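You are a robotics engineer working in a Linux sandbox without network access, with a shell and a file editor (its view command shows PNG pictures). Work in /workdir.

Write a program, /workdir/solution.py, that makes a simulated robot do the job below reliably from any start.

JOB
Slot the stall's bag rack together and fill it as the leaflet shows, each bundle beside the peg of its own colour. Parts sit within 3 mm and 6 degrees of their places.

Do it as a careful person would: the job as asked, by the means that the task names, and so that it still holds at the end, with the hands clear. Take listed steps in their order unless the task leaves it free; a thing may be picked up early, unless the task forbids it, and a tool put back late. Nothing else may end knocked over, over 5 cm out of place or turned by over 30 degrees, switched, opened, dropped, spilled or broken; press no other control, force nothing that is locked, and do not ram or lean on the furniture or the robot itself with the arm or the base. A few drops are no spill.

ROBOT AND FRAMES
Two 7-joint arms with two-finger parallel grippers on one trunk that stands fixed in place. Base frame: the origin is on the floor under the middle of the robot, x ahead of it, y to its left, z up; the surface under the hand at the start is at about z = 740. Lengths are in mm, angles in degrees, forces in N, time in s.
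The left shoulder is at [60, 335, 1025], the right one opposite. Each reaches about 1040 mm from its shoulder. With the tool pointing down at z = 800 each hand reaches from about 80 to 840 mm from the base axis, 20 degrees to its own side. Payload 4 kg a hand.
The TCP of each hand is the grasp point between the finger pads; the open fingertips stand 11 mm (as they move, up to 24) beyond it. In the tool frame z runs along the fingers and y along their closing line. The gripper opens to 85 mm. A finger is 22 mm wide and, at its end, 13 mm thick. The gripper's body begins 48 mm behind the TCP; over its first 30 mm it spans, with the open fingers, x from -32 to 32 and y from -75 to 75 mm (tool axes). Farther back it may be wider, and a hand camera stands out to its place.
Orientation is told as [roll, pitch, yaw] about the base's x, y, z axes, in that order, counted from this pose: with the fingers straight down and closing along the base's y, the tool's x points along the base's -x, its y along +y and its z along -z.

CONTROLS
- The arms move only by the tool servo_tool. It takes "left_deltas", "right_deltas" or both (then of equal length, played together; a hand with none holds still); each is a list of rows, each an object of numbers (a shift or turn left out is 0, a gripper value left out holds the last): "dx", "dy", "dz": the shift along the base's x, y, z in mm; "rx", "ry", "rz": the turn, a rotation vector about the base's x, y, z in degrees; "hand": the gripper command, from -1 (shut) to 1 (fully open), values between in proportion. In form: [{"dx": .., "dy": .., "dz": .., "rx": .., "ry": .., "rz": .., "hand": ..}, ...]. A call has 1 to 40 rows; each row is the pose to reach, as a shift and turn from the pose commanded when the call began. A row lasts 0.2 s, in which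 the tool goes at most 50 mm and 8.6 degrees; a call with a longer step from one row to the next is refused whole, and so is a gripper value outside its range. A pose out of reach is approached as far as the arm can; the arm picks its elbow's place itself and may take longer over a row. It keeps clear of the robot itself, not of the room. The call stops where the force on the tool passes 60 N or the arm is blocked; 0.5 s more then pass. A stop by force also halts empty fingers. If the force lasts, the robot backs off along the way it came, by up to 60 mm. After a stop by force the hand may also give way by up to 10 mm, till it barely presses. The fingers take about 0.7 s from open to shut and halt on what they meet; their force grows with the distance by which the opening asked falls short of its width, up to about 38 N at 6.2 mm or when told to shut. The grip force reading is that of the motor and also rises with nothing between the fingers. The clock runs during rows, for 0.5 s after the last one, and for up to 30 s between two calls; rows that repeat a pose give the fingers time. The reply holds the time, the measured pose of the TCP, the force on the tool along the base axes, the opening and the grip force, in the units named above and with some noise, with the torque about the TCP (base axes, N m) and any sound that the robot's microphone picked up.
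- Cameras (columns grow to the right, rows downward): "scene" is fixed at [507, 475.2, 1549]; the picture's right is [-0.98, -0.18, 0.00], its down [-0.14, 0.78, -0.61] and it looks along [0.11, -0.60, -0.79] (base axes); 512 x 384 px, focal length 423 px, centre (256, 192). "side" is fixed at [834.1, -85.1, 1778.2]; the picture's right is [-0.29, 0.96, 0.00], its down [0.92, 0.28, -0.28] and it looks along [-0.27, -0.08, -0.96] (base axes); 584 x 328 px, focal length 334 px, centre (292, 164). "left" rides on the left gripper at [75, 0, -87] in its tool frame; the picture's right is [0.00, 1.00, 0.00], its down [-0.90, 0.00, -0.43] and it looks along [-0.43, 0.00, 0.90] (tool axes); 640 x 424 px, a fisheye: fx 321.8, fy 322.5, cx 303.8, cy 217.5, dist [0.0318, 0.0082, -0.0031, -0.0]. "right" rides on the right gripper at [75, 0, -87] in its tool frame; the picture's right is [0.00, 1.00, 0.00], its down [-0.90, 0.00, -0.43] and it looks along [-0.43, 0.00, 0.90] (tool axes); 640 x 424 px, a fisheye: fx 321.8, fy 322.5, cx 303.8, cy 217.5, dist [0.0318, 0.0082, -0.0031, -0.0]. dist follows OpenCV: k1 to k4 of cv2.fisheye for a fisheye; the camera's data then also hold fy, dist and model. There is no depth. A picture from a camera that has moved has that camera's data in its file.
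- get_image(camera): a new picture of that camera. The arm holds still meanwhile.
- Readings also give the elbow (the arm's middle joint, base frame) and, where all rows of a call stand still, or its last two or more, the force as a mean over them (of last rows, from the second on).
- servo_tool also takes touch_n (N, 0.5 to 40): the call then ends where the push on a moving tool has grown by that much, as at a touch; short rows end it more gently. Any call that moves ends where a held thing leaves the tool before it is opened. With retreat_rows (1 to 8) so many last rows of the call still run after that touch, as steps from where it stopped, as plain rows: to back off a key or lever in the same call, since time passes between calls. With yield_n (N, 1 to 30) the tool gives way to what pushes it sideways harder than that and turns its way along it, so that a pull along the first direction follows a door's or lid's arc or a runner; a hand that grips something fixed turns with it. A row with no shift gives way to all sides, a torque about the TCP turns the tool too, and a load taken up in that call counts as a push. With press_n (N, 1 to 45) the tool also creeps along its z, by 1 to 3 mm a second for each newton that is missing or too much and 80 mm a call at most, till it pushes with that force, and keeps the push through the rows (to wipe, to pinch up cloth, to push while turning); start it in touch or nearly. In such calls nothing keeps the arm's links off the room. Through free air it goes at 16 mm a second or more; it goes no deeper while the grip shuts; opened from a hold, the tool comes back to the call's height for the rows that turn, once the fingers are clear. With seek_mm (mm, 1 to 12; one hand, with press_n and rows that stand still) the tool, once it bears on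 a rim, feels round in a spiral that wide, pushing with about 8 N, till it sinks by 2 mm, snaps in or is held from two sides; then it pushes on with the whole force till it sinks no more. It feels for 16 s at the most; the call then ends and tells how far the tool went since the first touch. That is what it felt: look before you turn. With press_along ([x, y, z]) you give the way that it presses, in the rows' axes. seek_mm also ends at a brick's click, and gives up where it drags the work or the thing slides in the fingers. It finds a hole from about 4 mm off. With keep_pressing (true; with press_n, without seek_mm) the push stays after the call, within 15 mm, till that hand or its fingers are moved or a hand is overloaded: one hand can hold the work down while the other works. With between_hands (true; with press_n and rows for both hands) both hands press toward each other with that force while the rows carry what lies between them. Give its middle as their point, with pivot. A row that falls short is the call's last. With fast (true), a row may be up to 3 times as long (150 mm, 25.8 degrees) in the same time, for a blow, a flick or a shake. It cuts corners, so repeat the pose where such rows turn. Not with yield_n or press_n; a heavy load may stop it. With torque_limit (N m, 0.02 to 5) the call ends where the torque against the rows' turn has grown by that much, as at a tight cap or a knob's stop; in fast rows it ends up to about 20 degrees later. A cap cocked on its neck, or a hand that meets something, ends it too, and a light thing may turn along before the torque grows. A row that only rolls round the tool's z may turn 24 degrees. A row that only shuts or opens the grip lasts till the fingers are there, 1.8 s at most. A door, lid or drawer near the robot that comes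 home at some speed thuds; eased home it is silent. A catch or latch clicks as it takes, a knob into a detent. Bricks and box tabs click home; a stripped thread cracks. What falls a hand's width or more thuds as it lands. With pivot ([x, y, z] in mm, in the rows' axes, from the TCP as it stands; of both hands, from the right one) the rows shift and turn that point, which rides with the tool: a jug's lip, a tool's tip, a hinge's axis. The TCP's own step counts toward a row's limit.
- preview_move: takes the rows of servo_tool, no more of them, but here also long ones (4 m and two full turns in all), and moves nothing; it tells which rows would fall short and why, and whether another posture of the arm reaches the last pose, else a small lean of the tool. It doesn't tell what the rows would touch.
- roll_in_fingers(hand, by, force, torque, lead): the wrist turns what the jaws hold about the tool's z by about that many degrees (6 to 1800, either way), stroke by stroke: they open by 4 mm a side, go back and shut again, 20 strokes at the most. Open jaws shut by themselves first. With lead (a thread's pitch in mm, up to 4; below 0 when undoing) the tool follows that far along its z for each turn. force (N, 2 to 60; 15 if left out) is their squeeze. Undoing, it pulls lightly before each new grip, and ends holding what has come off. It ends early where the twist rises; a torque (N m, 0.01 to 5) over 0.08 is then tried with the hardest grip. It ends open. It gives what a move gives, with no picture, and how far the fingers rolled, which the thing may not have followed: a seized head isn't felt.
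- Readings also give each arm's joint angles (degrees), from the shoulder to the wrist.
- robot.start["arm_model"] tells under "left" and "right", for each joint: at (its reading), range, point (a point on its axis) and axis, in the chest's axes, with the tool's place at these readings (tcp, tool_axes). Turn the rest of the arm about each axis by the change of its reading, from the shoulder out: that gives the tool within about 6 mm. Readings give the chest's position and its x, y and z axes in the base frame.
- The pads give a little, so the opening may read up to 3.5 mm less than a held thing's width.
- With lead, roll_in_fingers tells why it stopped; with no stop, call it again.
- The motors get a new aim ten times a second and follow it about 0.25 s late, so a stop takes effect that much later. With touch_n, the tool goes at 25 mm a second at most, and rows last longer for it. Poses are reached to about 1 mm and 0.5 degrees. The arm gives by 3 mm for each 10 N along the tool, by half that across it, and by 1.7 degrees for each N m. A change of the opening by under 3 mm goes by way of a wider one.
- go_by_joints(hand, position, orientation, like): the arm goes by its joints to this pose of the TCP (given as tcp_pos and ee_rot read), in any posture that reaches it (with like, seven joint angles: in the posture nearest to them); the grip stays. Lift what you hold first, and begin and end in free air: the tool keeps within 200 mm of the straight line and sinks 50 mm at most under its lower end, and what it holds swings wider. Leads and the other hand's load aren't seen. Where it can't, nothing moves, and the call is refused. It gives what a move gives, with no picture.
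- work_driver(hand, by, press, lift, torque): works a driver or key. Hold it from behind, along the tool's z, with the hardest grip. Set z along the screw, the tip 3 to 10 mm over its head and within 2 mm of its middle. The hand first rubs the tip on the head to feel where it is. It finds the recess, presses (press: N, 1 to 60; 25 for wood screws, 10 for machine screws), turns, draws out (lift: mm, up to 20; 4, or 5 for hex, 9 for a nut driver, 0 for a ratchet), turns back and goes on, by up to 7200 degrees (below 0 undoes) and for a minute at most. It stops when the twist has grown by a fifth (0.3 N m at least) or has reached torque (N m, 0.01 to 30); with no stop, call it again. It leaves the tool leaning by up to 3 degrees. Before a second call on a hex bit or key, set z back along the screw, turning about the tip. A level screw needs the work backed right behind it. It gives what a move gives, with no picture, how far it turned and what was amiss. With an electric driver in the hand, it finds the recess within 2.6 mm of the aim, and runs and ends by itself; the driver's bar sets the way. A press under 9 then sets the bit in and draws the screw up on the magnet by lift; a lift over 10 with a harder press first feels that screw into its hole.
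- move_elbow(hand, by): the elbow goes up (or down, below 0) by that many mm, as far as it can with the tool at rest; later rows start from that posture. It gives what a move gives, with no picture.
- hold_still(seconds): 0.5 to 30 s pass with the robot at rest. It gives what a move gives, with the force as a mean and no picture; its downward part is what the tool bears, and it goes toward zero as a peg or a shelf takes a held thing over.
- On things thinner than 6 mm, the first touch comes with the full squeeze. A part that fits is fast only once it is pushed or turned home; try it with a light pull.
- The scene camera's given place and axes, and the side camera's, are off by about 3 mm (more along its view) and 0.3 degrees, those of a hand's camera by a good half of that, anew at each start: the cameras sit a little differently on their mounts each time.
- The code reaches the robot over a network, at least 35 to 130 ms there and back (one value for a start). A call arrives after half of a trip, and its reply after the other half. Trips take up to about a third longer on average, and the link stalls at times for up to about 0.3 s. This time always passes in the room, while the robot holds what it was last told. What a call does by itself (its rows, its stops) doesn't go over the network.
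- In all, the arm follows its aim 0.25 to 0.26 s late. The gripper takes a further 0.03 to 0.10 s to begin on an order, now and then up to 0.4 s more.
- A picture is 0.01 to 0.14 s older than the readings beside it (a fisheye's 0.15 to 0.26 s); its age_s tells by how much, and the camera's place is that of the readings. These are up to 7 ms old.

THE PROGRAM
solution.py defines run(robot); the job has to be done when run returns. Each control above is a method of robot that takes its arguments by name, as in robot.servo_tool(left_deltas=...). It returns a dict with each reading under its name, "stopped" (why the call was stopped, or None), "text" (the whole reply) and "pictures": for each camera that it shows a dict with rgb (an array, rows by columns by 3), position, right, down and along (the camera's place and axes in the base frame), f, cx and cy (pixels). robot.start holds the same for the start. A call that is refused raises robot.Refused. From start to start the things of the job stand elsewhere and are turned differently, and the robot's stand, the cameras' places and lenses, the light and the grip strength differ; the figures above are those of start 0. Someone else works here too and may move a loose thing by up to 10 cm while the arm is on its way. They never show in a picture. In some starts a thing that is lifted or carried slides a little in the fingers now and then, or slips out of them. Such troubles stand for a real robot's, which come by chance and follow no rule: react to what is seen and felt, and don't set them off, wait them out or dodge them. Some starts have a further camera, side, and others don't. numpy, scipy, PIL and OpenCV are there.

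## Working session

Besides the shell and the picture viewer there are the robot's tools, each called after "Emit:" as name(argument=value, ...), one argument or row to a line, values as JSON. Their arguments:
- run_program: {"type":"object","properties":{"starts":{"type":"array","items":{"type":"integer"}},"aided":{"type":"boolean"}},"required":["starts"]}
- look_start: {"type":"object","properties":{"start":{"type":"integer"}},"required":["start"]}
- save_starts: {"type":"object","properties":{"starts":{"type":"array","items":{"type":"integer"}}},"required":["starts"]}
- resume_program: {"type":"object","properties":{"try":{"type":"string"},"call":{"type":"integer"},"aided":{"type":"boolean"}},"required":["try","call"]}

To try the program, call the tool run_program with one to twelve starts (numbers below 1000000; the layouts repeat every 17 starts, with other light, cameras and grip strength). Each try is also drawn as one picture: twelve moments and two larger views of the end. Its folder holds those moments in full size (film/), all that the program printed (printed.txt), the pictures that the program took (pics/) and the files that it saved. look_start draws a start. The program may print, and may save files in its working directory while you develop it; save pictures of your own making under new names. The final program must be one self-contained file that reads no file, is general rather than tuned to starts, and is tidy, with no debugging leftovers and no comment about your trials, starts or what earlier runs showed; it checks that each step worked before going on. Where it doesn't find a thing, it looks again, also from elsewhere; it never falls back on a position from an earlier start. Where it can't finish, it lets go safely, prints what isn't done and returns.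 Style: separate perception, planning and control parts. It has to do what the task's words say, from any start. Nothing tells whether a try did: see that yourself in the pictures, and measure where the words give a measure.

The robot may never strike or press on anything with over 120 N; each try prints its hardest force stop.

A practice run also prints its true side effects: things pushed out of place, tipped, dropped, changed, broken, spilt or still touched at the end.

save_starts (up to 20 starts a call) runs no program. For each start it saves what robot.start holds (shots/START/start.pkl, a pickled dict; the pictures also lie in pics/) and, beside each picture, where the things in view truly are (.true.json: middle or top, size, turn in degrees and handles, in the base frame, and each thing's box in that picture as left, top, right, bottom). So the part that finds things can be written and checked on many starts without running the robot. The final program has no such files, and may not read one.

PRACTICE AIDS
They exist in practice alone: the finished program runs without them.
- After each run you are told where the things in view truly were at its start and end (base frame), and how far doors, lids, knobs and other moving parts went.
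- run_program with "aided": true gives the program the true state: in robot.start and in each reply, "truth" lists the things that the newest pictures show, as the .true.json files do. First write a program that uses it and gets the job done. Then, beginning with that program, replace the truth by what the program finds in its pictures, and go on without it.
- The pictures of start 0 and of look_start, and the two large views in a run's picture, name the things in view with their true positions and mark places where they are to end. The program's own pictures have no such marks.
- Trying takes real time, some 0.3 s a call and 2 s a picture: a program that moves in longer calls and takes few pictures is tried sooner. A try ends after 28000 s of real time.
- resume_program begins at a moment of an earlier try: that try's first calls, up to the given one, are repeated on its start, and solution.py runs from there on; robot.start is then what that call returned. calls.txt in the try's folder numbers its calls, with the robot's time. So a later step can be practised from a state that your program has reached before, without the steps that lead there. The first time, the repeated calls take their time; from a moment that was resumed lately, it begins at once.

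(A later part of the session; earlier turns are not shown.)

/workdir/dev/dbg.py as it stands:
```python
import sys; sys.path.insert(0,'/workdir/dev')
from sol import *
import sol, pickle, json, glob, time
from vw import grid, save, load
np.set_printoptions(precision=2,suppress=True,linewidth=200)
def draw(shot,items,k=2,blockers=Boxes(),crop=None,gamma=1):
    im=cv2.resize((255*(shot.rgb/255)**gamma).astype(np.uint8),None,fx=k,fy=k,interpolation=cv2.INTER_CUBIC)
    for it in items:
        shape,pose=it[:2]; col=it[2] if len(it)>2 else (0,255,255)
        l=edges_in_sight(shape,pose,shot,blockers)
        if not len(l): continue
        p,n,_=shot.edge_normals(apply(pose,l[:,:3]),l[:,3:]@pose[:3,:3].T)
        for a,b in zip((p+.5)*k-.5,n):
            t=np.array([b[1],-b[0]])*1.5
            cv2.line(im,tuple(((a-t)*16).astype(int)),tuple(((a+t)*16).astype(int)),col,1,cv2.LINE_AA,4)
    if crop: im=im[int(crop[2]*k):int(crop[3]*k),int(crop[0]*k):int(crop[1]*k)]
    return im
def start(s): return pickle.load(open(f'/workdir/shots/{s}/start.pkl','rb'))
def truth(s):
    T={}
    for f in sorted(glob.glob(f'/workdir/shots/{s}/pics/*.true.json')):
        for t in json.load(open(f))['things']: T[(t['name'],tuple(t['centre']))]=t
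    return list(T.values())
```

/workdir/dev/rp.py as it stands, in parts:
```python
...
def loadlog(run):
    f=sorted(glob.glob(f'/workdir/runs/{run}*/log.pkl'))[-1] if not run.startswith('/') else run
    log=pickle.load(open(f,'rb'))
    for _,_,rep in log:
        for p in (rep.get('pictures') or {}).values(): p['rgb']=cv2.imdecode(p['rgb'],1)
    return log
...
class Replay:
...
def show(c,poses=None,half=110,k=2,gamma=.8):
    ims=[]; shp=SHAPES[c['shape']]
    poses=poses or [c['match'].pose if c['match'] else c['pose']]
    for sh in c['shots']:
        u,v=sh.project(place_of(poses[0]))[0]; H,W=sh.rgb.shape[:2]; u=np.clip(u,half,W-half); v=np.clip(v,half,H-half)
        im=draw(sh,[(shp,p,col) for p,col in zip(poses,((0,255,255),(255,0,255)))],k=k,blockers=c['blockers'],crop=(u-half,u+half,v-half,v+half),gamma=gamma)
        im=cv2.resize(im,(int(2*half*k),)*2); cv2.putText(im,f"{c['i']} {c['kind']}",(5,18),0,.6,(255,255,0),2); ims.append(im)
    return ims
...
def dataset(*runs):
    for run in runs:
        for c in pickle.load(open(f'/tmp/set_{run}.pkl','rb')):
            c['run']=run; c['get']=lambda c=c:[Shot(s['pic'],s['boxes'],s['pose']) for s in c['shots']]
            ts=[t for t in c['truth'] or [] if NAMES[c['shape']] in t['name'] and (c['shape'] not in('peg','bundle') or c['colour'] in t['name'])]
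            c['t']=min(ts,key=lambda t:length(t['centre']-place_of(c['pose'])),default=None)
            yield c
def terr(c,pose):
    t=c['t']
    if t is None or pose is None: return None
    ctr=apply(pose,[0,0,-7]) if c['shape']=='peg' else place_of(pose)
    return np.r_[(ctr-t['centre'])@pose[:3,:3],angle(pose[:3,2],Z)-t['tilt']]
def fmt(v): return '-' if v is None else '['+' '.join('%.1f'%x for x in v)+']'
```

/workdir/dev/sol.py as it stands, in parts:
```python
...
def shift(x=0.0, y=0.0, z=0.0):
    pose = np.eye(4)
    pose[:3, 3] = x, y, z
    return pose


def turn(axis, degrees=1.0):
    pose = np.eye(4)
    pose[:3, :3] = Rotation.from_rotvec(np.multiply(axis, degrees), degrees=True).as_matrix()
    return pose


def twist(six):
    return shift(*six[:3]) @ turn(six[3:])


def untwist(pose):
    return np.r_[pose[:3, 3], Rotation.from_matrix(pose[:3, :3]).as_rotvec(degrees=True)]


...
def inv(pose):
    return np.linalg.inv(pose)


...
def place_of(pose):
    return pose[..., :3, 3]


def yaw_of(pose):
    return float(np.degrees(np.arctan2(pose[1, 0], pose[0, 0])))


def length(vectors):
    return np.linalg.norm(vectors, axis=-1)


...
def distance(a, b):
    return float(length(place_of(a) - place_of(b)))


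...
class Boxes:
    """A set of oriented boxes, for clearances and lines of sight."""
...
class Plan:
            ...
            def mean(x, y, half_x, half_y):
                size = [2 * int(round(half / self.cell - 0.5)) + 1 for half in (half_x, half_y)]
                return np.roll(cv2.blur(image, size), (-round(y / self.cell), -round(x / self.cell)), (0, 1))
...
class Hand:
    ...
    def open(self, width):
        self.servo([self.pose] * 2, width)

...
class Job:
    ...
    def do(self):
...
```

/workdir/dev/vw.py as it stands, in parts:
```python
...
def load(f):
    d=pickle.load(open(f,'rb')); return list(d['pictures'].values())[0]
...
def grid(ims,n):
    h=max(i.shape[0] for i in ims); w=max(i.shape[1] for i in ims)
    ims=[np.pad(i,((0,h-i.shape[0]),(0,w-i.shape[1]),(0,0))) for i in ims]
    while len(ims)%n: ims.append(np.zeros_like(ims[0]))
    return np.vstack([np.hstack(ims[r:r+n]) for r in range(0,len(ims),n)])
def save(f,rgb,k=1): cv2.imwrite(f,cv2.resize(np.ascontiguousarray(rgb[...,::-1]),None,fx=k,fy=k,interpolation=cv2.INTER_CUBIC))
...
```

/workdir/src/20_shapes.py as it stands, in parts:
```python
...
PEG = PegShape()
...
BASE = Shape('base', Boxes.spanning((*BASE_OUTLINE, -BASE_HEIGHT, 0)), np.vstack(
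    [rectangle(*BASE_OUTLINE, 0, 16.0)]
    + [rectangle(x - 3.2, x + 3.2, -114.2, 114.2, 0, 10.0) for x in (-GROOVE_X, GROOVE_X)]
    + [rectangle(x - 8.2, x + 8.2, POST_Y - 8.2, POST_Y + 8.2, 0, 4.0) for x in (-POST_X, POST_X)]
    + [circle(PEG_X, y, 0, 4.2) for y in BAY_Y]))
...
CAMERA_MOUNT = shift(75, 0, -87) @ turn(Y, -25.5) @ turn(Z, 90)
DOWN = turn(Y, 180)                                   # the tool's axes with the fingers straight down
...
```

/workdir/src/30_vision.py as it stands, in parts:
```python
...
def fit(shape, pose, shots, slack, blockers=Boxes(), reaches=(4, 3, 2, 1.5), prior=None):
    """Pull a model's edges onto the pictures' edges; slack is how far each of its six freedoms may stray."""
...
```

```bash
cd /workdir/dev; cat > n.py <<'E'
from rp import *
import re
def P(rep,s):
    roll,pitch,yaw=rep[f'{s}_ee_rot']; return shift(*rep[f'{s}_tcp_pos'])@turn(Z,yaw)@turn(Y,pitch)@turn(X,roll)@DOWN
for run in ('009_start0',):
    log=pickle.load(open(glob.glob(f'/workdir/runs/{run}*/log.pkl')[0],'rb'))
    for s in ('left','right'):
        cmd=P(log[0][2],s); seg=[]
        for i,(n,k,rep) in enumerate(log):
            if n!='servo_tool' or f'{s}_deltas' not in k: continue
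            r=k[f'{s}_deltas'][-1]; R=turn([r['rx'],r['ry'],r['rz']])[:3,:3]
            cmd=cmd.copy(); cmd[:3,3]+=[r['dx'],r['dy'],r['dz']]; cmd[:3,:3]=R@cmd[:3,:3]
            m=P(rep,s); res=np.r_[place_of(m)-place_of(cmd),untwist(m@inv(cmd))[3:]]
            if i<(200 if s=='right' else 120): print(s[0],i,fmt(res),'STOP' if rep['stopped'] else '','press' if 'press_n' in k else '',r.get('hand',''))
            if rep['stopped'] or 'press_n' in k or length(res[:3])>5: cmd=m
E
python3 n.py | cut -c1-140
```

```text
l 1 [-1.0 2.3 0.1 0.4 -0.2 -0.1]   1.0
l 3 [0.6 -0.5 -1.0 -0.2 -0.3 0.1]   1.0
l 5 [-0.8 1.0 -0.2 0.0 -0.1 -0.0]   1.0
l 7 [-0.1 -0.4 0.4 -0.1 -0.1 -0.1]   1.0
l 23 [-0.9 0.3 -1.5 0.1 0.1 -0.1]   
l 32 [1.0 -0.5 0.4 -0.1 0.2 -0.1]   1.0
l 44 [-0.8 0.6 1.5 -0.3 0.1 -0.2]   -0.2941176470588235
l 46 [-0.1 1.0 1.8 -0.3 -0.0 0.3]   
l 47 [-1.3 -0.3 0.8 -0.2 0.0 0.3]   
l 48 [-1.4 -0.3 0.7 -0.1 -0.1 0.0]   -1.0
l 49 [0.2 1.4 0.2 -0.1 -0.1 0.0]   
l 51 [-1.0 0.9 -0.4 -0.1 0.3 0.2]   
l 55 [-0.5 -0.9 -0.3 -0.0 0.3 -0.0]   
l 56 [0.2 -0.7 1.2 0.2 0.5 0.0]   
l 57 [0.9 0.2 16.5 -0.4 -0.3 0.0] STOP  
l 58 [-1.6 -1.3 -11.4 2.0 2.3 -0.0] STOP press 
l 59 [0.4 -0.5 -0.2 0.2 -0.1 -0.0]  press 
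l 60 [0.6 -1.4 -0.1 -0.1 -0.0 0.0]   -0.6235294117647059
l 61 [-0.9 -1.9 -10.6 -0.1 -0.1 0.0]   
l 64 [-0.2 1.0 -1.2 -0.2 -0.2 0.1]   
l 76 [0.9 -0.2 -1.8 -0.0 0.2 -0.0]   1.0
l 77 [0.6 0.4 -0.4 -0.1 -0.0 0.0]   1.0
l 100 [-1.0 0.2 -0.8 -0.0 -0.1 0.5]   
l 101 [-0.6 0.8 -1.4 -0.4 0.1 -0.2]   
l 113 [0.4 1.4 -1.8 0.0 0.3 0.2]   1.0
r 9 [1.1 -0.4 -0.9 0.2 -0.1 0.1]   1.0
r 11 [0.8 1.5 -0.4 0.0 0.1 0.1]   1.0
r 13 [1.6 -0.3 -0.8 0.2 0.1 0.1]   1.0
r 15 [1.3 -0.1 0.2 -0.0 0.2 0.1]   1.0
r 17 [2.6 -0.7 -0.3 -0.3 0.1 -0.2]   1.0
r 19 [1.8 -0.8 -0.9 -0.2 -0.2 0.1]   1.0
r 21 [0.6 -0.6 -0.2 -0.3 -0.1 0.3]   1.0
r 24 [0.3 -0.1 0.1 0.0 -0.0 -0.1]   -0.2941176470588235
r 25 [0.8 0.4 -0.9 0.1 0.3 0.0]   -0.2941176470588235
r 27 [0.6 -0.1 -1.4 0.1 0.0 -0.0]   
r 28 [1.0 0.1 0.5 -0.0 -0.2 -0.0]   
r 29 [1.7 -0.3 -0.5 -0.0 0.3 -0.0]   -1.0
r 30 [-0.1 -1.1 0.3 -0.2 0.2 -0.0]   
r 31 [0.2 0.5 0.3 0.1 0.4 -0.0]   
r 35 [1.5 0.4 -0.4 -0.0 -0.1 0.0]   
r 36 [0.5 0.6 1.0 -0.1 0.1 0.3]   
r 37 [0.9 0.2 9.3 -0.2 0.7 0.2] STOP  
r 38 [0.9 0.8 -5.5 -0.9 -1.6 -0.1] STOP press 
r 39 [0.1 0.1 -0.2 0.0 -0.0 0.0]  press 
r 40 [0.4 0.2 -0.2 0.0 -0.0 0.0]   -0.6235294117647059
r 41 [-0.6 -0.7 -12.3 0.0 -0.0 0.0]   
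r 50 [0.3 0.2 0.5 -0.2 -0.2 0.1]   
r 52 [0.5 0.7 2.1 0.0 -0.0 0.0]   1.0
r 65 [1.1 1.0 1.0 -0.1 -0.1 0.1]   -0.2941176470588235
r 67 [1.3 2.4 1.5 0.0 0.2 -0.1]   
r 68 [1.4 2.1 1.3 0.2 0.0 0.1]   
r 70 [0.2 1.8 1.1 0.1 0.0 0.1]   
r 71 [1.5 0.2 2.2 0.1 0.0 0.1]   
r 72 [2.4 1.3 0.4 0.2 0.0 0.1]   
r 73 [1.1 0.7 0.0 0.2 0.0 0.1]   -1.0
r 74 [0.4 -0.1 0.5 0.1 0.0 0.1]   
r 75 [1.3 2.9 1.6 -0.0 0.0 0.1]   
r 80 [2.3 2.0 0.5 -0.3 0.1 -0.1]   
r 81 [1.0 1.7 1.6 0.0 0.3 0.1]   
r 82 [1.3 -0.2 25.4 -0.1 -0.0 0.3] STOP  
r 83 [0.6 -4.9 -10.3 2.8 0.1 -0.1] STOP press 
r 84 [0.2 -0.1 13.4 0.0 0.0 0.1] STOP  
r 85 [-1.8 -2.0 0.1 0.1 -0.6 -0.7] STOP press 
r 86 [-0.3 0.1 0.9 -0.2 0.1 0.0]   
r 89 [-0.4 0.3 -0.4 -0.1 -0.1 0.3]   
r 92 [0.6 -0.7 -0.4 0.0 -0.3 0.0]   
r 93 [0.5 -1.6 -0.8 0.1 0.1 -0.2]   
r 94 [0.6 -1.1 2.8 0.4 -0.0 -0.2]   
r 95 [0.8 -1.1 2.8 0.4 -0.1 -0.2]  press 
r 96 [-0.2 0.0 -0.1 -0.1 0.1 0.0]   -0.6235294117647059
r 97 [-0.5 1.9 -11.0 0.0 0.0 -0.0]   
r 102 [-0.7 -0.9 -1.2 -0.4 0.2 0.4]   -0.2941176470588235
r 104 [0.4 0.4 0.3 -0.4 0.1 0.4]   
r 105 [-0.1 -1.1 -1.1 -0.3 0.0 0.4]   
r 107 [-0.2 -0.2 -0.4 -0.6 0.0 0.3]   
r 108 [0.3 -0.3 -0.6 -0.2 0.2 0.1]   
r 109 [0.4 -0.3 -0.4 -0.2 0.2 0.1]   -1.0
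r 110 [0.2 -1.2 -0.2 -0.3 0.2 0.1]   
r 111 [-0.4 -0.3 0.7 0.2 -0.4 0.3]   
r 112 [-1.2 -0.8 -0.7 0.3 -0.0 0.0]   
r 116 [-0.7 -0.4 -1.0 0.5 0.2 0.2]   
r 117 [0.4 -0.5 -1.5 0.4 -0.2 0.4]   
r 118 [-0.1 -0.5 1.9 0.7 -0.3 0.4]   
r 119 [0.1 -0.5 1.8 0.7 -0.3 0.4]  press 
r 120 [0.0 -0.1 0.0 -0.1 0.1 -0.0]   -0.6235294117647059
r 121 [0.3 -1.2 -11.3 -0.0 -0.1 -0.1]   
r 125 [0.5 0.8 -0.3 0.4 0.1 -0.1]   -0.2941176470588235
r 126 [-0.4 1.4 -0.4 0.2 -0.3 -0.1]   -0.2941176470588235
r 128 [1.1 0.9 -0.6 0.4 -0.5 -0.0]   
r 129 [0.6 1.2 -0.8 0.6 -0.6 0.1]   
r 131 [-0.2 0.8 -1.3 0.5 -0.3 -0.0]   
r 132 [-1.0 0.2 -0.9 0.3 -0.0 -0.1]   
r 133 [-0.5 0.1 -0.9 0.4 -0.2 -0.3]   -1.0
r 134 [-0.1 0.5 0.4 0.2 -0.3 -0.3]   
r 135 [0.4 1.1 -1.2 0.0 0.7 -0.3]   
r 136 [-1.0 1.1 -0.5 -0.6 0.2 -0.0]   
r 141 [-0.4 1.7 0.2 -0.4 0.3 -0.0]   
r 142 [0.2 1.8 -1.0 -0.2 0.3 -0.1]   
r 143 [0.1 1.4 2.5 -0.1 0.3 0.1]   
r 144 [0.4 1.4 2.5 -0.1 0.4 0.1]  press 
r 145 [0.2 0.0 0.0 0.1 -0.2 -0.2]   -0.6235294117647059
r 146 [-0.2 0.4 -11.3 0.1 -0.2 -0.2]   
r 151 [-0.7 -1.6 -1.1 0.4 0.2 -0.1]   -0.2941176470588235
r 152 [-0.5 -0.2 0.8 0.3 0.2 0.0]   -0.2941176470588235
r 154 [-0.8 -1.3 0.9 0.2 0.3 0.1]   
r 155 [-1.2 -0.5 0.5 0.2 0.3 0.2]   
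r 157 [0.5 -0.3 -0.1 0.3 -0.2 -0.0]   
r 158 [0.9 -0.1 0.4 0.3 -0.3 0.0]   
r 159 [-0.0 -1.4 0.7 0.3 -0.4 0.1]   -1.0
r 160 [0.4 -0.5 0.9 0.3 -0.3 0.1]   
r 161 [-2.3 -0.5 0.9 -0.1 0.4 -0.2]   
r 162 [-0.9 -1.8 -0.1 -0.5 -0.1 0.2]   
r 164 [0.7 0.0 -0.0 -0.1 0.1 0.4]   
r 165 [-1.2 -0.4 -0.6 -0.5 0.1 0.3]   
r 166 [0.7 -0.3 28.6 0.0 -0.1 0.1] STOP  
r 167 [-0.5 2.6 -27.0 -1.1 -0.1 0.1] STOP press 
r 168 [1.0 -0.9 0.1 0.0 0.1 -0.0]  press 
r 169 [-0.1 0.1 0.0 -0.0 -0.2 0.1]   -0.6235294117647059
r 170 [-1.0 1.0 -10.1 -0.0 -0.2 0.1]   
r 172 [-0.6 -0.2 0.4 -0.1 0.1 -0.1]   -0.2941176470588235
r 174 [1.5 -0.4 0.6 -0.3 0.2 -0.2]   
r 175 [0.8 0.5 -0.3 0.1 -0.1 -0.2]   
r 177 [0.5 -0.3 0.4 -0.1 -0.0 -0.4]   
r 178 [0.5 -0.1 -0.4 0.1 0.1 -0.1]   
r 179 [0.6 -0.9 1.4 0.1 0.1 -0.2]   -1.0
r 180 [1.0 1.3 0.2 0.1 0.1 -0.1]   
r 181 [0.3 1.0 0.4 -0.2 0.1 -0.1]   
r 185 [-0.2 0.5 0.4 -0.3 0.0 -0.4]   
r 186 [2.6 0.9 -0.3 0.1 0.4 -0.1]   
r 187 [0.5 0.4 3.9 -0.3 0.2 -0.1]   
r 188 [0.6 0.3 3.8 -0.1 0.2 -0.1]  press 
r 189 [-0.8 0.3 -1.1 0.1 0.1 0.0]   -0.6235294117647059
r 190 [-0.5 0.4 -9.0 0.1 0.1 0.0]   
r 193 [1.0 -1.7 -1.9 -0.2 0.1 -0.1]   -0.24705882352941178
r 194 [-2.3 -0.7 -0.5 -0.2 0.3 -0.1]   -0.24705882352941178
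r 196 [-0.7 -0.1 -0.7 -0.3 0.4 -0.0]   
r 197 [0.6 -0.9 -0.4 0.0 0.2 0.2]   
r 199 [1.0 -0.5 0.8 -0.0 0.3 -0.1]   
```

```bash
cd /workdir/dev; cat > n.py <<'E'
from rp import *
run='009_start0'
log=pickle.load(open(glob.glob(f'/workdir/runs/{run}*/log.pkl')[0],'rb'))
keys=set()
for i,(n,k,rep) in enumerate(log):
    new=set(rep)-keys; keys|=new
    if new and i: print(i,new,[rep[x] for x in new if 'sound' in x])
for i in (37,38,39,40,41,94,95,96,97,118,119,120,121,264,265,266,267):
    n,k,rep=log[i]; print(i,rep['t'],rep['right_tcp_pos'],rep['right_wrist_force'],rep.get('right_mean force'),rep['right_width'],rep['right_joint angles'][:4],rep['stopped'])
print([ (i,rep['sound']) for i,(n,k,rep) in enumerate(log) if 'sound' in rep])
print(log[95][2]['text'][:300])
E
python3 n.py | cut -c1-330
```

```text
1 {'left_mean force', "left joints allow a turn about the tool's z of", 'right_mean force'} []
2 {'taken'} []
9 {"right joints allow a turn about the tool's z of"} []
37 {'stopped in row 8 (right hand)'} []
38 {'stopped in row 3 (right hand)', 'the right tool went since the first touch'} []
57 {'stopped in row 6 (left hand)'} []
58 {'the left tool went since the first touch', 'stopped in row 3 (left hand)'} []
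82 {'stopped in row 17 (right hand)'} []
84 {'stopped in row 4 (right hand)'} []
166 {'stopped in row 14 (right hand)'} []
211 {'stopped in row 5 (right hand)'} []
238 {'stopped in row 6 (right hand)'} []
347 {'stopped in row 7 (right hand)'} []
363 {'stopped in row 10 (right hand)'} []
37 104.4 [596.1, -211.3, 821.2] [0.1, 0.1, -0.7] None 5.9 [21.5, 62.2, 30.2, 53.2] stopped in row 8 (right hand): the force on the tool changed by as much as was asked; the commanded pose now lies on the row's line, as far along as the tool got
38 112.5 [597.0, -210.5, 815.7] [-0.1, 0.1, 0.5] [-0.5, -0.47, 7.69] 5.9 [22.5, 61.5, 29.9, 55.5] stopped in row 3 (right hand): it sank and bears again, or is held from two sides; the commanded pose is now the measured one
39 113.7 [597.1, -210.4, 815.5] [-6.3, -2.1, 18.0] [-3.66, -0.51, 12.68] 5.9 [22.4, 61.7, 29.8, 55.2] None
40 115.2 [597.5, -210.2, 815.3] [-0.7, 0.3, -0.5] [0.2, 0.37, 0.01] 16.0 [22.4, 61.6, 29.7, 55.2] None
41 118.4 [596.5, -211.1, 848.2] [0.0, 0.2, 0.0] [-0.29, 0.36, 0.17] 16.0 [22.1, 59.1, 29.6, 53.5] None
94 230.1 [661.4, -147.5, 821.6] [1.0, -0.9, 4.2] [1.34, -0.44, 3.9] 6.2 [33.0, 59.3, 45.2, 64.6] None
95 231.2 [661.6, -147.5, 821.6] [-3.4, -1.1, 17.8] [-2.2, -1.32, 13.94] 6.2 [32.9, 59.3, 45.1, 64.5] None
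96 232.8 [661.4, -147.5, 821.5] [-0.1, 0.2, 0.1] [-0.05, 0.21, -0.13] 16.1 [32.9, 59.2, 45.0, 64.6] None
97 235.9 [661.1, -145.6, 855.6] [0.3, -0.9, 0.5] [0.16, 0.08, 0.04] 16.1 [32.8, 56.8, 45.4, 62.8] None
118 280.0 [614.5, -99.7, 823.9] [-1.3, -0.6, 3.2] [-1.17, -0.37, 2.94] 6.0 [35.2, 54.9, 18.1, 63.0] None
119 281.1 [614.7, -99.7, 823.8] [-5.2, -2.6, 17.5] [-4.81, -1.99, 13.37] 6.0 [35.1, 55.0, 18.0, 62.8] None
120 282.7 [614.7, -99.8, 823.8] [-0.4, -0.1, 0.4] [0.07, 0.01, -0.01] 15.9 [35.1, 54.9, 17.9, 62.9] None
121 285.9 [615.0, -100.9, 857.5] [-0.6, 0.8, 0.9] [0.04, -0.13, -0.33] 15.9 [34.9, 52.6, 17.7, 60.9] None
264 570.3 [542.9, -250.9, 791.4] [-0.6, 0.8, 1.6] [-2.38, -0.01, 7.44] 18.8 [-2.8, 42.8, -4.3, 98.6] stopped in row 3 (right hand): it sank and bears again, or is held from two sides; the commanded pose is now the measured one
265 571.5 [542.6, -250.0, 788.9] [-4.7, -0.9, 16.7] [-3.84, -0.03, 13.59] 18.8 [-2.9, 42.9, -4.4, 98.6] None
266 572.9 [542.3, -250.1, 788.9] [0.7, 0.5, 0.8] [0.12, -0.02, 0.1] 26.4 [-2.9, 42.9, -4.5, 98.6] None
267 576.1 [543.9, -250.4, 825.1] [0.2, 0.2, -0.4] [0.03, -0.11, 0.0] 26.4 [-2.7, 39.2, -4.2, 97.2] None
[]
t: 231.2
left_tcp_pos: [521.0, -40.0, 998.3]
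left_ee_rot: [-16.7, -37.8, 5.7]
left_wrist_force: [0.0, 0.0, 0.6]
left_mean force: [-0.18, 0.08, -0.15]
left_ft_torque: [0.02, -0.03, 0.0]
left_width: 85.3
left_grip_force: 0.1
left_joint angles: [44.2, 21.3, -4.7, 105.0, 51.9, 25.1, 89.5]
left_elbow: [1
```

```bash
cd /workdir/dev; cat > n.py <<'E'
from rp import *
def P(rep,s):
    roll,pitch,yaw=rep[f'{s}_ee_rot']; return shift(*rep[f'{s}_tcp_pos'])@turn(Z,yaw)@turn(Y,pitch)@turn(X,roll)@DOWN
run='009_start0'
log=loadlog(run); F={}
for s in ('left','right'):
    cmd=P(log[0][2],s); nn=1; raw=cmd
    for i,(n,k,rep) in enumerate(log):
        if n=='servo_tool' and f'{s}_deltas' in k:
            r=k[f'{s}_deltas'][-1]; R=turn([r['rx'],r['ry'],r['rz']])[:3,:3]
            cmd=cmd.copy(); cmd[:3,3]+=[r['dx'],r['dy'],r['dz']]; cmd[:3,:3]=R@cmd[:3,:3]
            raw=m=P(rep,s); res=untwist(inv(cmd)@m)
            if rep['stopped'] or 'press_n' in k or length(res[:3])>4: cmd=m; nn=1
            else: nn=min(nn+1,8); cmd=cmd@twist(res/nn)
        elif n=='servo_tool': raw=P(rep,s)
        F[i,s]=(cmd,raw,nn)
out=[]
orig=sol.fit
r=Replay(log); job=Job(r)
def myfit(shape,pose,shots,*a,**k):
    m=orig(shape,pose,shots,*a,**k)
    if shape.name=='rack' and len(shots)==1:
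        s=min(('left','right'),key=lambda s:distance(F[r.i,s][1]@CAMERA_MOUNT,shots[0].pose)); f,raw,nn=F[r.i,s]
        out.append((r.i,s,nn,m.pose,f@inv(raw)@m.pose))
    return m
sol.fit=myfit; sol.print=lambda *a,**k:None
try: job.do()
except (End,Setback) as e: print(e)
for s in ('left','right'):
    A=np.array([[*place_of(a),yaw_of(a),*place_of(b),yaw_of(b)] for i,t,nn,a,b in out if t==s and nn>2 and i>70]); print(s,len(A),A.mean(0),A.std(0))
E
python3 n.py | cut -c1-330
```

```text
diverged at 29: servo_tool ['right_deltas'] vs servo_tool ['right_deltas', 'touch_n']
left 0 nan nan
right 0 nan nan/workdir/dev/n.py:30: RuntimeWarning: Mean of empty slice.
  A=np.array([[*place_of(a),yaw_of(a),*place_of(b),yaw_of(b)] for i,t,nn,a,b in out if t==s and nn>2 and i>70]); print(s,len(A),A.mean(0),A.std(0))
numpy/_core/_methods.py:144: RuntimeWarning: invalid value encountered in scalar divide
  ret = ret.dtype.type(ret / rcount)
numpy/_core/_methods.py:222: RuntimeWarning: Degrees of freedom <= 0 for slice
  ret = _var(a, axis=axis, dtype=dtype, out=out, ddof=ddof,
numpy/_core/_methods.py:180: RuntimeWarning: invalid value encountered in divide
  arrmean = um.true_divide(arrmean, div, out=arrmean,
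numpy/_core/_methods.py:214: RuntimeWarning: invalid value encountered in scalar divide
  ret = ret.dtype.type(ret / rcount)
```

```bash
cd /workdir/dev; python3 - <<'E'
s=open('n.py').read()
s=s[:s.index('out=[]')]+'''
out=[]
for c in dataset(run):
    if c['kind'] not in('in_hand','verify'): continue
    sh=c['get']()[0]; B=c['blockers']; keep=B.halves[:,0]<120; keep&=~((B.halves[:,2]==11)); B=Boxes(B.poses[keep],B.halves[keep])
    m=fit(BASE,c['rack'],[sh],np.array([3,3,1,.25,.25,.5]),B,(4,3,2,1.5))
    s=min(('left','right'),key=lambda s:distance(F[c['i'],s][1]@CAMERA_MOUNT,sh.pose)); f,raw,nn=F[c['i'],s]
    b=f@inv(raw)@m.pose
    out.append((c['i'],s,nn,m.pose,b)); print(c['i'],s,nn,round(m.support,2),fmt([*place_of(m.pose),yaw_of(m.pose)]),fmt([*place_of(b),yaw_of(b)]))
for s in ('left','right'):
    A=np.array([[*place_of(a),yaw_of(a),*place_of(b),yaw_of(b)] for i,t,nn,a,b in out if t==s and nn>2]); print(s,len(A),A.mean(0),A.std(0))
'''
open('n.py','w').write(s)
E
python3 n.py 2>&1| cut -c1-200
```

```text
34 right 8 0.69 [567.7 -122.7 762.4 -90.0] [568.3 -123.3 761.4 -89.9]
43 right 1 0.8 [567.5 -124.0 760.5 -90.0] [567.5 -124.0 760.5 -90.0]
54 left 8 0.68 [567.4 -122.6 761.7 -90.0] [567.6 -123.0 762.3 -90.3]
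63 left 1 0.61 [566.6 -123.1 762.0 -90.1] [566.6 -123.1 762.0 -90.1]
79 right 8 0.98 [567.1 -123.6 762.5 -89.7] [566.7 -125.0 761.9 -89.8]
88 right 2 0.96 [565.9 -125.3 763.8 -90.2] [566.2 -125.1 763.3 -90.2]
91 right 3 0.96 [565.5 -125.4 762.5 -90.2] [565.5 -125.3 763.2 -90.3]
99 right 1 1.0 [566.3 -124.2 763.2 -90.3] [566.3 -124.2 763.2 -90.3]
115 right 8 0.89 [566.4 -123.5 762.2 -90.2] [567.6 -123.1 762.4 -90.0]
123 right 1 0.84 [567.2 -124.2 762.1 -90.3] [567.2 -124.2 762.1 -90.3]
140 right 8 0.88 [566.3 -123.5 762.4 -90.1] [567.0 -123.2 762.2 -90.2]
148 right 1 0.68 [566.7 -124.6 760.0 -90.2] [566.7 -124.6 760.0 -90.2]
163 right 8 0.87 [566.8 -123.7 761.8 -89.9] [566.9 -122.4 762.1 -90.0]
171 right 1 0.5 [567.2 -124.6 761.2 -90.0] [567.2 -124.6 761.2 -90.0]
184 right 8 0.74 [566.8 -122.2 761.2 -90.3] [567.0 -122.6 761.2 -90.3]
192 right 1 0.64 [566.3 -122.4 761.3 -90.1] [566.3 -122.4 761.3 -90.1]
208 right 8 0.92 [567.9 -122.4 762.9 -90.2] [566.5 -123.2 761.8 -90.0]
217 right 1 0.78 [567.5 -124.0 761.9 -90.2] [567.5 -124.0 761.9 -90.2]
232 right 8 0.85 [566.1 -122.5 762.4 -90.3] [567.0 -123.5 762.0 -90.3]
235 right 8 0.87 [567.3 -123.9 762.4 -90.3] [567.3 -123.7 761.6 -90.4]
244 right 1 0.84 [568.2 -123.1 762.1 -90.4] [568.2 -123.1 762.1 -90.4]
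257 right 8 1.0 [567.3 -124.1 761.6 -90.4] [567.2 -123.8 760.9 -90.4]
260 right 8 0.89 [567.1 -124.4 761.5 -90.3] [567.3 -123.6 760.6 -90.3]
269 right 1 0.75 [567.5 -123.8 761.3 -90.2] [567.5 -123.8 761.3 -90.2]
284 right 8 0.87 [567.0 -124.3 761.2 -90.2] [566.4 -124.5 761.4 -89.9]
287 right 8 0.76 [565.8 -124.5 762.4 -90.2] [566.8 -123.5 761.9 -90.1]
290 right 8 0.7 [566.5 -122.9 761.5 -90.3] [566.8 -123.8 762.1 -90.2]
299 right 1 0.74 [568.7 -123.9 761.3 -90.4] [568.7 -123.9 761.3 -90.4]
310 right 7 0.75 [567.0 -124.9 761.6 -90.2] [568.0 -124.4 761.5 -90.1]
317 right 1 0.77 [566.8 -124.3 761.9 -90.2] [566.8 -124.3 761.9 -90.2]
320 right 2 0.72 [567.5 -125.8 761.6 -90.3] [567.1 -125.7 761.8 -90.1]
328 right 1 0.71 [568.0 -124.5 761.5 -90.3] [568.0 -124.5 761.5 -90.3]
338 right 8 0.74 [568.5 -124.0 761.2 -90.3] [567.3 -123.9 761.0 -90.2]
341 right 8 0.72 [567.7 -122.7 761.3 -90.3] [567.6 -122.6 761.3 -90.4]
344 right 8 0.82 [567.6 -122.6 761.5 -90.3] [568.0 -123.2 760.5 -90.4]
353 right 1 0.72 [566.4 -123.4 761.2 -90.1] [566.4 -123.4 761.2 -90.1]
356 right 2 0.78 [567.6 -123.9 761.3 -90.1] [566.5 -124.1 761.6 -90.0]
359 right 3 0.8 [567.6 -123.7 761.1 -90.1] [567.2 -123.2 761.9 -90.2]
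369 right 1 0.27 [567.7 -123.3 761.2 -90.0] [567.7 -123.3 761.2 -90.0]
left 1 [ 567.42 -122.57  761.71  -90.04  567.57 -122.95  762.28  -90.31] [0. 0. 0. 0. 0. 0. 0. 0.]
right 20 [ 567.   -123.58  761.88  -90.19  567.12 -123.58  761.63  -90.16] [0.72 0.87 0.55 0.16 0.61 0.74 0.62 0.19]
```

```bash
cd /workdir/dev; cat > n.py <<'E'
from rp import *
ims=[]
for c in dataset('009_start0'):
    if c['i'] in (310,338) and c['kind']=='in_hand':
        c['shots']=c['get'](); print(c['i'],fmt(terr(c,c['pose'])),fmt(terr(c,c['match'].pose)))
        ims+=show(c,[c['pose']],half=130,k=2.2)
save(grid(ims,2))
E
python3 n.py; cat vw.py
```

```text
310 [-0.5 2.4 -0.2 0.2] [-0.3 0.1 2.4 0.3]
338 [-0.5 1.6 -0.3 -0.9] [-0.6 1.2 -3.3 3.1]
import numpy as np, cv2, pickle, sys
def load(f):
    d=pickle.load(open(f,'rb')); return list(d['pictures'].values())[0]
def proj(c,P):
    P=np.asarray(P,float)-c['position']; x=P@c['right']; y=P@c['down']; z=P@c['along']
    if c.get('model')=='fisheye':
        r=np.hypot(x,y); th=np.arctan2(r,z); k=c['dist']; t2=th*th
        td=th*(1+t2*(k[0]+t2*(k[1]+t2*(k[2]+t2*k[3])))); s=td/np.maximum(r,1e-9)
        return np.stack([c['cx']+c['f']*x*s,c['cy']+c['fy']*y*s],-1)
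    return np.stack([c['cx']+c['f']*x/z,c['cy']+c['f']*y/z],-1)
def grid(ims,n):
    h=max(i.shape[0] for i in ims); w=max(i.shape[1] for i in ims)
    ims=[np.pad(i,((0,h-i.shape[0]),(0,w-i.shape[1]),(0,0))) for i in ims]
    while len(ims)%n: ims.append(np.zeros_like(ims[0]))
    return np.vstack([np.hstack(ims[r:r+n]) for r in range(0,len(ims),n)])
def save(f,rgb,k=1): cv2.imwrite(f,cv2.resize(np.ascontiguousarray(rgb[...,::-1]),None,fx=k,fy=k,interpolation=cv2.INTER_CUBIC))
def rect(c,O,U,V,ur,vr,s,gridmm=0,lab=20):
    u=np.arange(ur[0],ur[1],1/s); v=np.arange(vr[0],vr[1],1/s)
    P=np.asarray(O,float)+u[None,:,None]*np.asarray(U,float)+v[:,None,None]*np.asarray(V,float)
    q=proj(c,P).astype(np.float32)
    im=cv2.remap(c['rgb'],q[...,0],q[...,1],cv2.INTER_CUBIC)
    if gridmm:
        ov=im.copy()
        for a in range(int(np.ceil(ur[0]/gridmm)*gridmm),int(ur[1]),gridmm):
            x=int(round((a-ur[0])*s)); cv2.line(ov,(x,0),(x,im.shape[0]),(0,200,255),1)
        for a in range(int(np.ceil(vr[0]/gridmm)*gridmm),int(vr[1]),gridmm):
            y=int(round((a-vr[0])*s)); cv2.line(ov,(0,y),(im.shape[1],y),(0,200,255),1)
        im=cv2.addWeighted(im,.7,ov,.3,0)
        for a in range(int(np.ceil(ur[0]/lab)*lab),int(ur[1]),lab):
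            cv2.putText(im,str(a),(int((a-ur[0])*s)-8,10),0,.35,(255,0,0),1)
        for a in range(int(np.ceil(vr[0]/lab)*lab),int(vr[1]),lab):
            cv2.putText(im,str(a),(0,int((a-vr[0])*s)+3),0,.35,(255,0,0),1)
    return imTraceback (most recent call last):
  File "/workdir/dev/n.py", line 7, in <module>
    save(grid(ims,2))
    ~~~~^^^^^^^^^^^^^
TypeError: save() missing 1 required positional argument: 'rgb'
```

View /workdir/v/a.png

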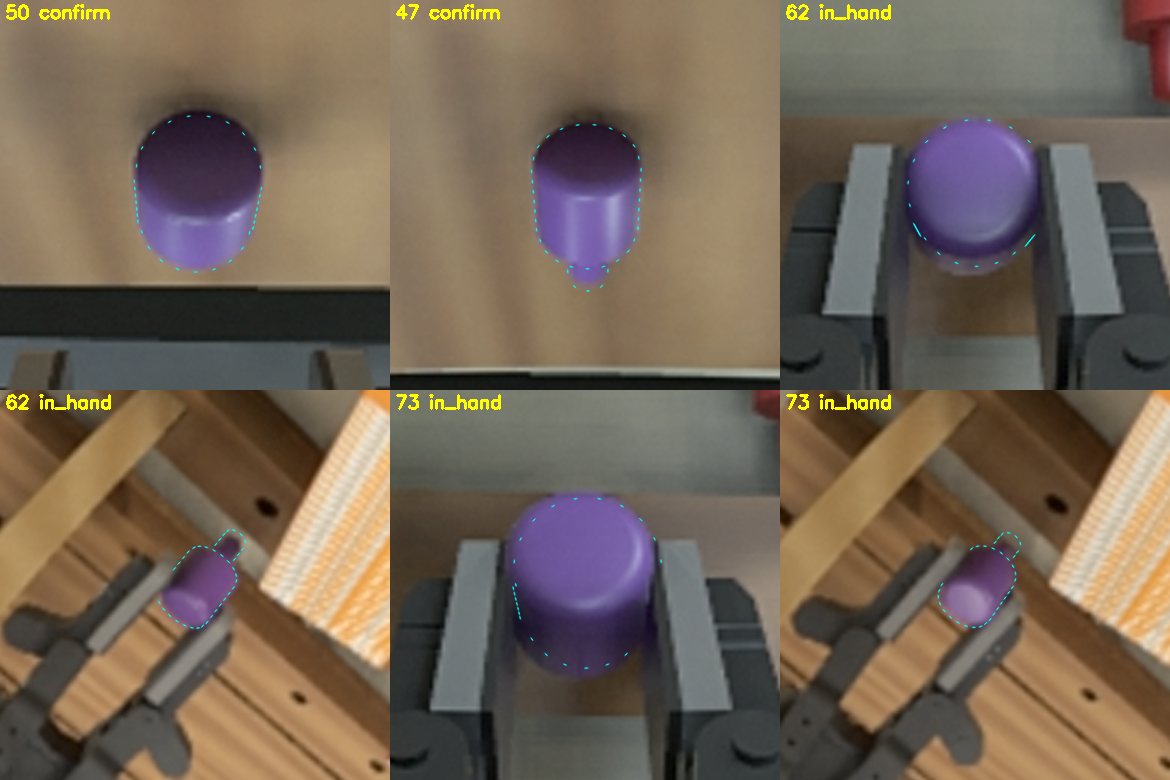

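```bash
cd /workdir/dev; sed -i "s|save(grid(ims,2))|save('../v/a.png',grid(ims,2))|" n.py; python3 n.py
```

```text
310 [-0.5 2.4 -0.2 0.2] [-0.3 0.1 2.4 0.3]
338 [-0.5 1.6 -0.3 -0.9] [-0.6 1.2 -3.3 3.1]
```

View /workdir/v/a.png

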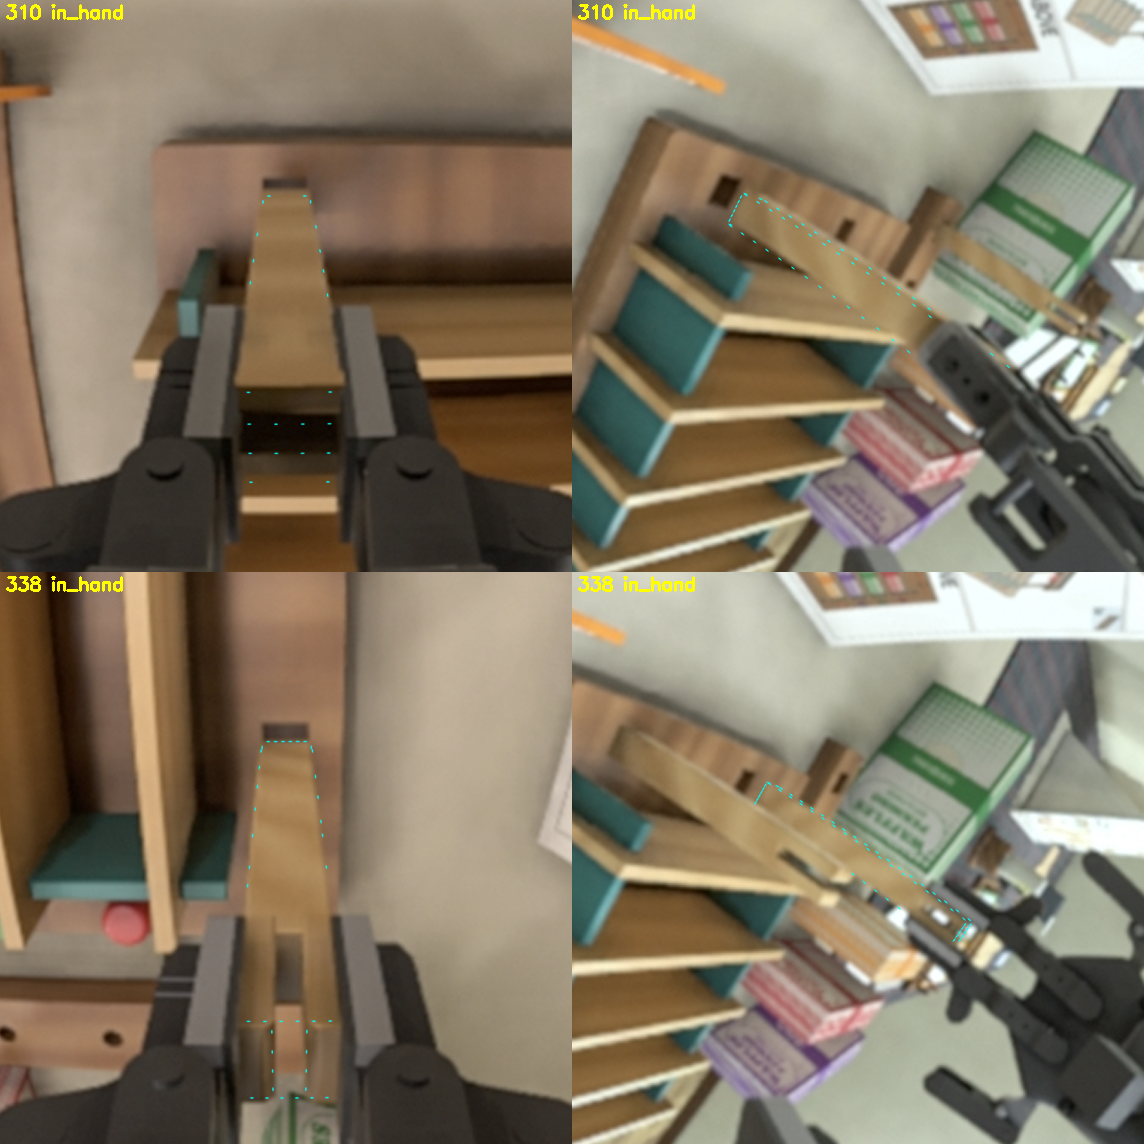

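```bash
cd /workdir/dev; cat > n.py <<'E'
from rp import *
ims=[]
for c in dataset('009_start0','009_start12'):
    if c['shape']!='peg' or c['kind']=='confirm': continue
    sh=c['get'](); g=c['match'].pose if c['match'] else c['pose']
    m=fit(PEG,c['pose'],sh,c['slack'],c['blockers'],(5,4,3,2,1.5))
    m2=fit(PEG,g,sh,c['slack'],c['blockers'],(4,3,2,1.5),prior=c['pose'])
    if c['t'] is None: print(c['i'],c['kind'],c['colour'],'sil',fmt(untwist(inv(c['pose'])@g)),'edge',fmt(untwist(inv(c['pose'])@m.pose)),round(m.support,2),fmt(untwist(inv(c['pose'])@m2.pose)),round(m2.support,2))
    else: print(c['i'],c['kind'],c['colour'],'T prior',fmt(terr(c,c['pose'])),'sil',fmt(terr(c,g)),'edge',fmt(terr(c,m.pose)),round(m.support,2),m.count,fmt(terr(c,m2.pose)),round(m2.support,2))
    if c['i'] in (208,257,284) and c['run']=='009_start0':
        c['shots']=sh; ims+=show(c,[m2.pose,g],half=55,k=3.5)
save('../v/a.png',grid(ims[::2]+ims[1::2],3))
E
python3 n.py
```

```text
208 in_hand orange T prior [-1.7 1.0 0.4 -0.9] sil [-1.7 1.0 0.4 -0.9] edge [-1.6 0.9 1.2 -0.3] 0.83 23 [-1.6 0.9 1.2 -0.3] 0.83
217 verify orange T prior [-0.3 1.5 -0.3 0.1] sil [1.4 0.5 -2.7 1.7] edge [0.2 0.6 -1.1 0.5] 0.94 18 [0.2 0.6 -1.1 0.5] 0.94
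232 in_hand red sil [1.5 0.2 -1.5 -0.0 -4.6 -0.0] edge [0.0 0.0 0.2 0.0 0.3 -0.0] 0.81 [0.0 0.0 0.2 0.0 0.2 0.0] 0.81
235 in_hand red sil [-0.5 -0.1 0.1 -0.0 -0.7 0.0] edge [-1.6 -0.1 2.1 0.0 2.7 -0.0] 0.61 [-1.6 -0.1 2.1 0.0 2.7 -0.0] 0.61
244 verify red sil [0.7 0.3 -1.8 -0.3 -1.1 -0.0] edge [0.1 0.3 -0.1 0.4 0.1 -0.0] 0.96 [0.1 0.3 -0.1 0.4 0.1 -0.0] 0.96
257 in_hand purple T prior [-0.9 -0.2 -0.7 0.3] sil [1.5 -0.3 -2.6 3.2] edge [0.2 -0.2 -1.1 0.7] 0.75 20 [0.2 -0.2 -1.0 0.7] 0.75
260 in_hand purple T prior [2.4 -0.4 -2.2 -2.7] sil [2.6 -0.6 -2.8 -1.7] edge [1.2 -0.3 -1.2 -0.4] 0.81 21 [1.2 -0.3 -1.2 -0.5] 0.81
269 verify purple T prior [-0.5 0.1 -0.1 0.3] sil [0.7 -0.2 -2.1 1.1] edge [-0.4 0.0 -0.3 0.2] 1.0 24 [-0.3 0.0 -0.3 0.2] 1.0
284 in_hand green sil [4.2 0.1 -4.2 -0.0 -5.6 -0.0] edge [-0.1 0.1 -0.3 -0.0 -0.3 0.0] 0.74 [-0.1 0.1 -0.3 -0.0 -0.3 0.0] 0.74
287 in_hand green sil [-0.6 0.1 0.0 -0.0 -6.1 0.0] edge [-3.8 -0.1 3.6 0.0 3.4 0.0] 0.58 [-3.8 -0.1 3.6 0.0 3.4 0.0] 0.61
290 in_hand green sil [-1.4 0.0 1.5 -0.0 -1.3 -0.0] edge [-3.1 0.0 4.6 -0.0 6.6 0.0] 0.7 [-1.4 -0.1 2.8 -0.0 -0.1 0.0] 0.42
299 verify green sil [0.9 -0.8 -2.4 -0.1 -1.7 -0.0] edge [-0.1 -0.6 0.2 0.2 -0.2 0.0] 1.0 [-0.2 -0.6 0.2 0.2 -0.3 -0.0] 1.0
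37 in_hand purple T prior [0.9 0.2 -1.2 -1.0] sil [1.0 -0.4 -0.2 -2.7] edge [0.2 0.4 -0.8 -0.7] 0.64 36 [0.3 0.4 -0.7 -1.1] 0.65
44 verify purple T prior [-0.7 -0.3 1.3 0.0] sil [0.1 0.4 1.1 -0.3] edge [-0.5 0.5 1.1 0.7] 0.78 79 [-0.5 0.5 1.1 0.8] 0.78
59 in_hand purple T prior [1.2 -0.4 -0.3 -1.0] sil [-0.2 0.1 0.6 1.3] edge [0.5 -0.3 -0.6 0.2] 0.59 51 [0.5 -0.3 -0.6 0.3] 0.59
62 in_hand purple T prior [-0.4 0.4 1.3 -2.8] sil [-0.8 0.9 0.8 -1.2] edge [0.2 0.5 0.1 -0.7] 0.67 52 [-1.7 0.4 0.6 1.1] 0.65
73 in_hand purple T prior [-2.3 1.9 -7.0 -20.2] sil [-1.3 2.0 0.0 -12.9] edge [0.1 1.8 -7.4 -20.5] 0.27 52 [-3.2 1.7 1.3 -19.4] 0.46
76 in_hand purple T prior [-2.1 1.1 0.2 -12.8] sil [-1.3 1.3 0.5 -9.2] edge [-1.5 1.1 -0.5 -11.8] 0.47 55 [-1.5 1.1 -0.4 -11.4] 0.47
79 in_hand purple T prior [-0.9 2.0 0.9 -8.9] sil [-0.7 2.0 0.8 -7.6] edge [-0.9 1.9 0.5 -7.9] 0.54 57 [-0.8 1.9 0.4 -8.2] 0.54
86 in_hand purple T prior [1.5 1.0 0.9 -1.7] sil [0.9 1.2 0.5 1.2] edge [1.3 1.0 -0.4 -1.4] 0.64 56 [1.2 1.0 -0.4 -1.3] 0.64
89 in_hand purple T prior [1.4 1.5 -0.2 -0.6] sil [1.3 1.5 0.2 0.3] edge [1.5 1.3 -0.2 -0.2] 0.68 56 [1.5 1.3 -0.2 -0.4] 0.66
96 in_hand purple T prior [-0.9 1.7 1.3 -0.9] sil [-1.1 1.8 0.5 0.6] edge [-1.4 1.6 0.3 0.0] 0.69 51 [-1.4 1.6 0.3 0.1] 0.69
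```

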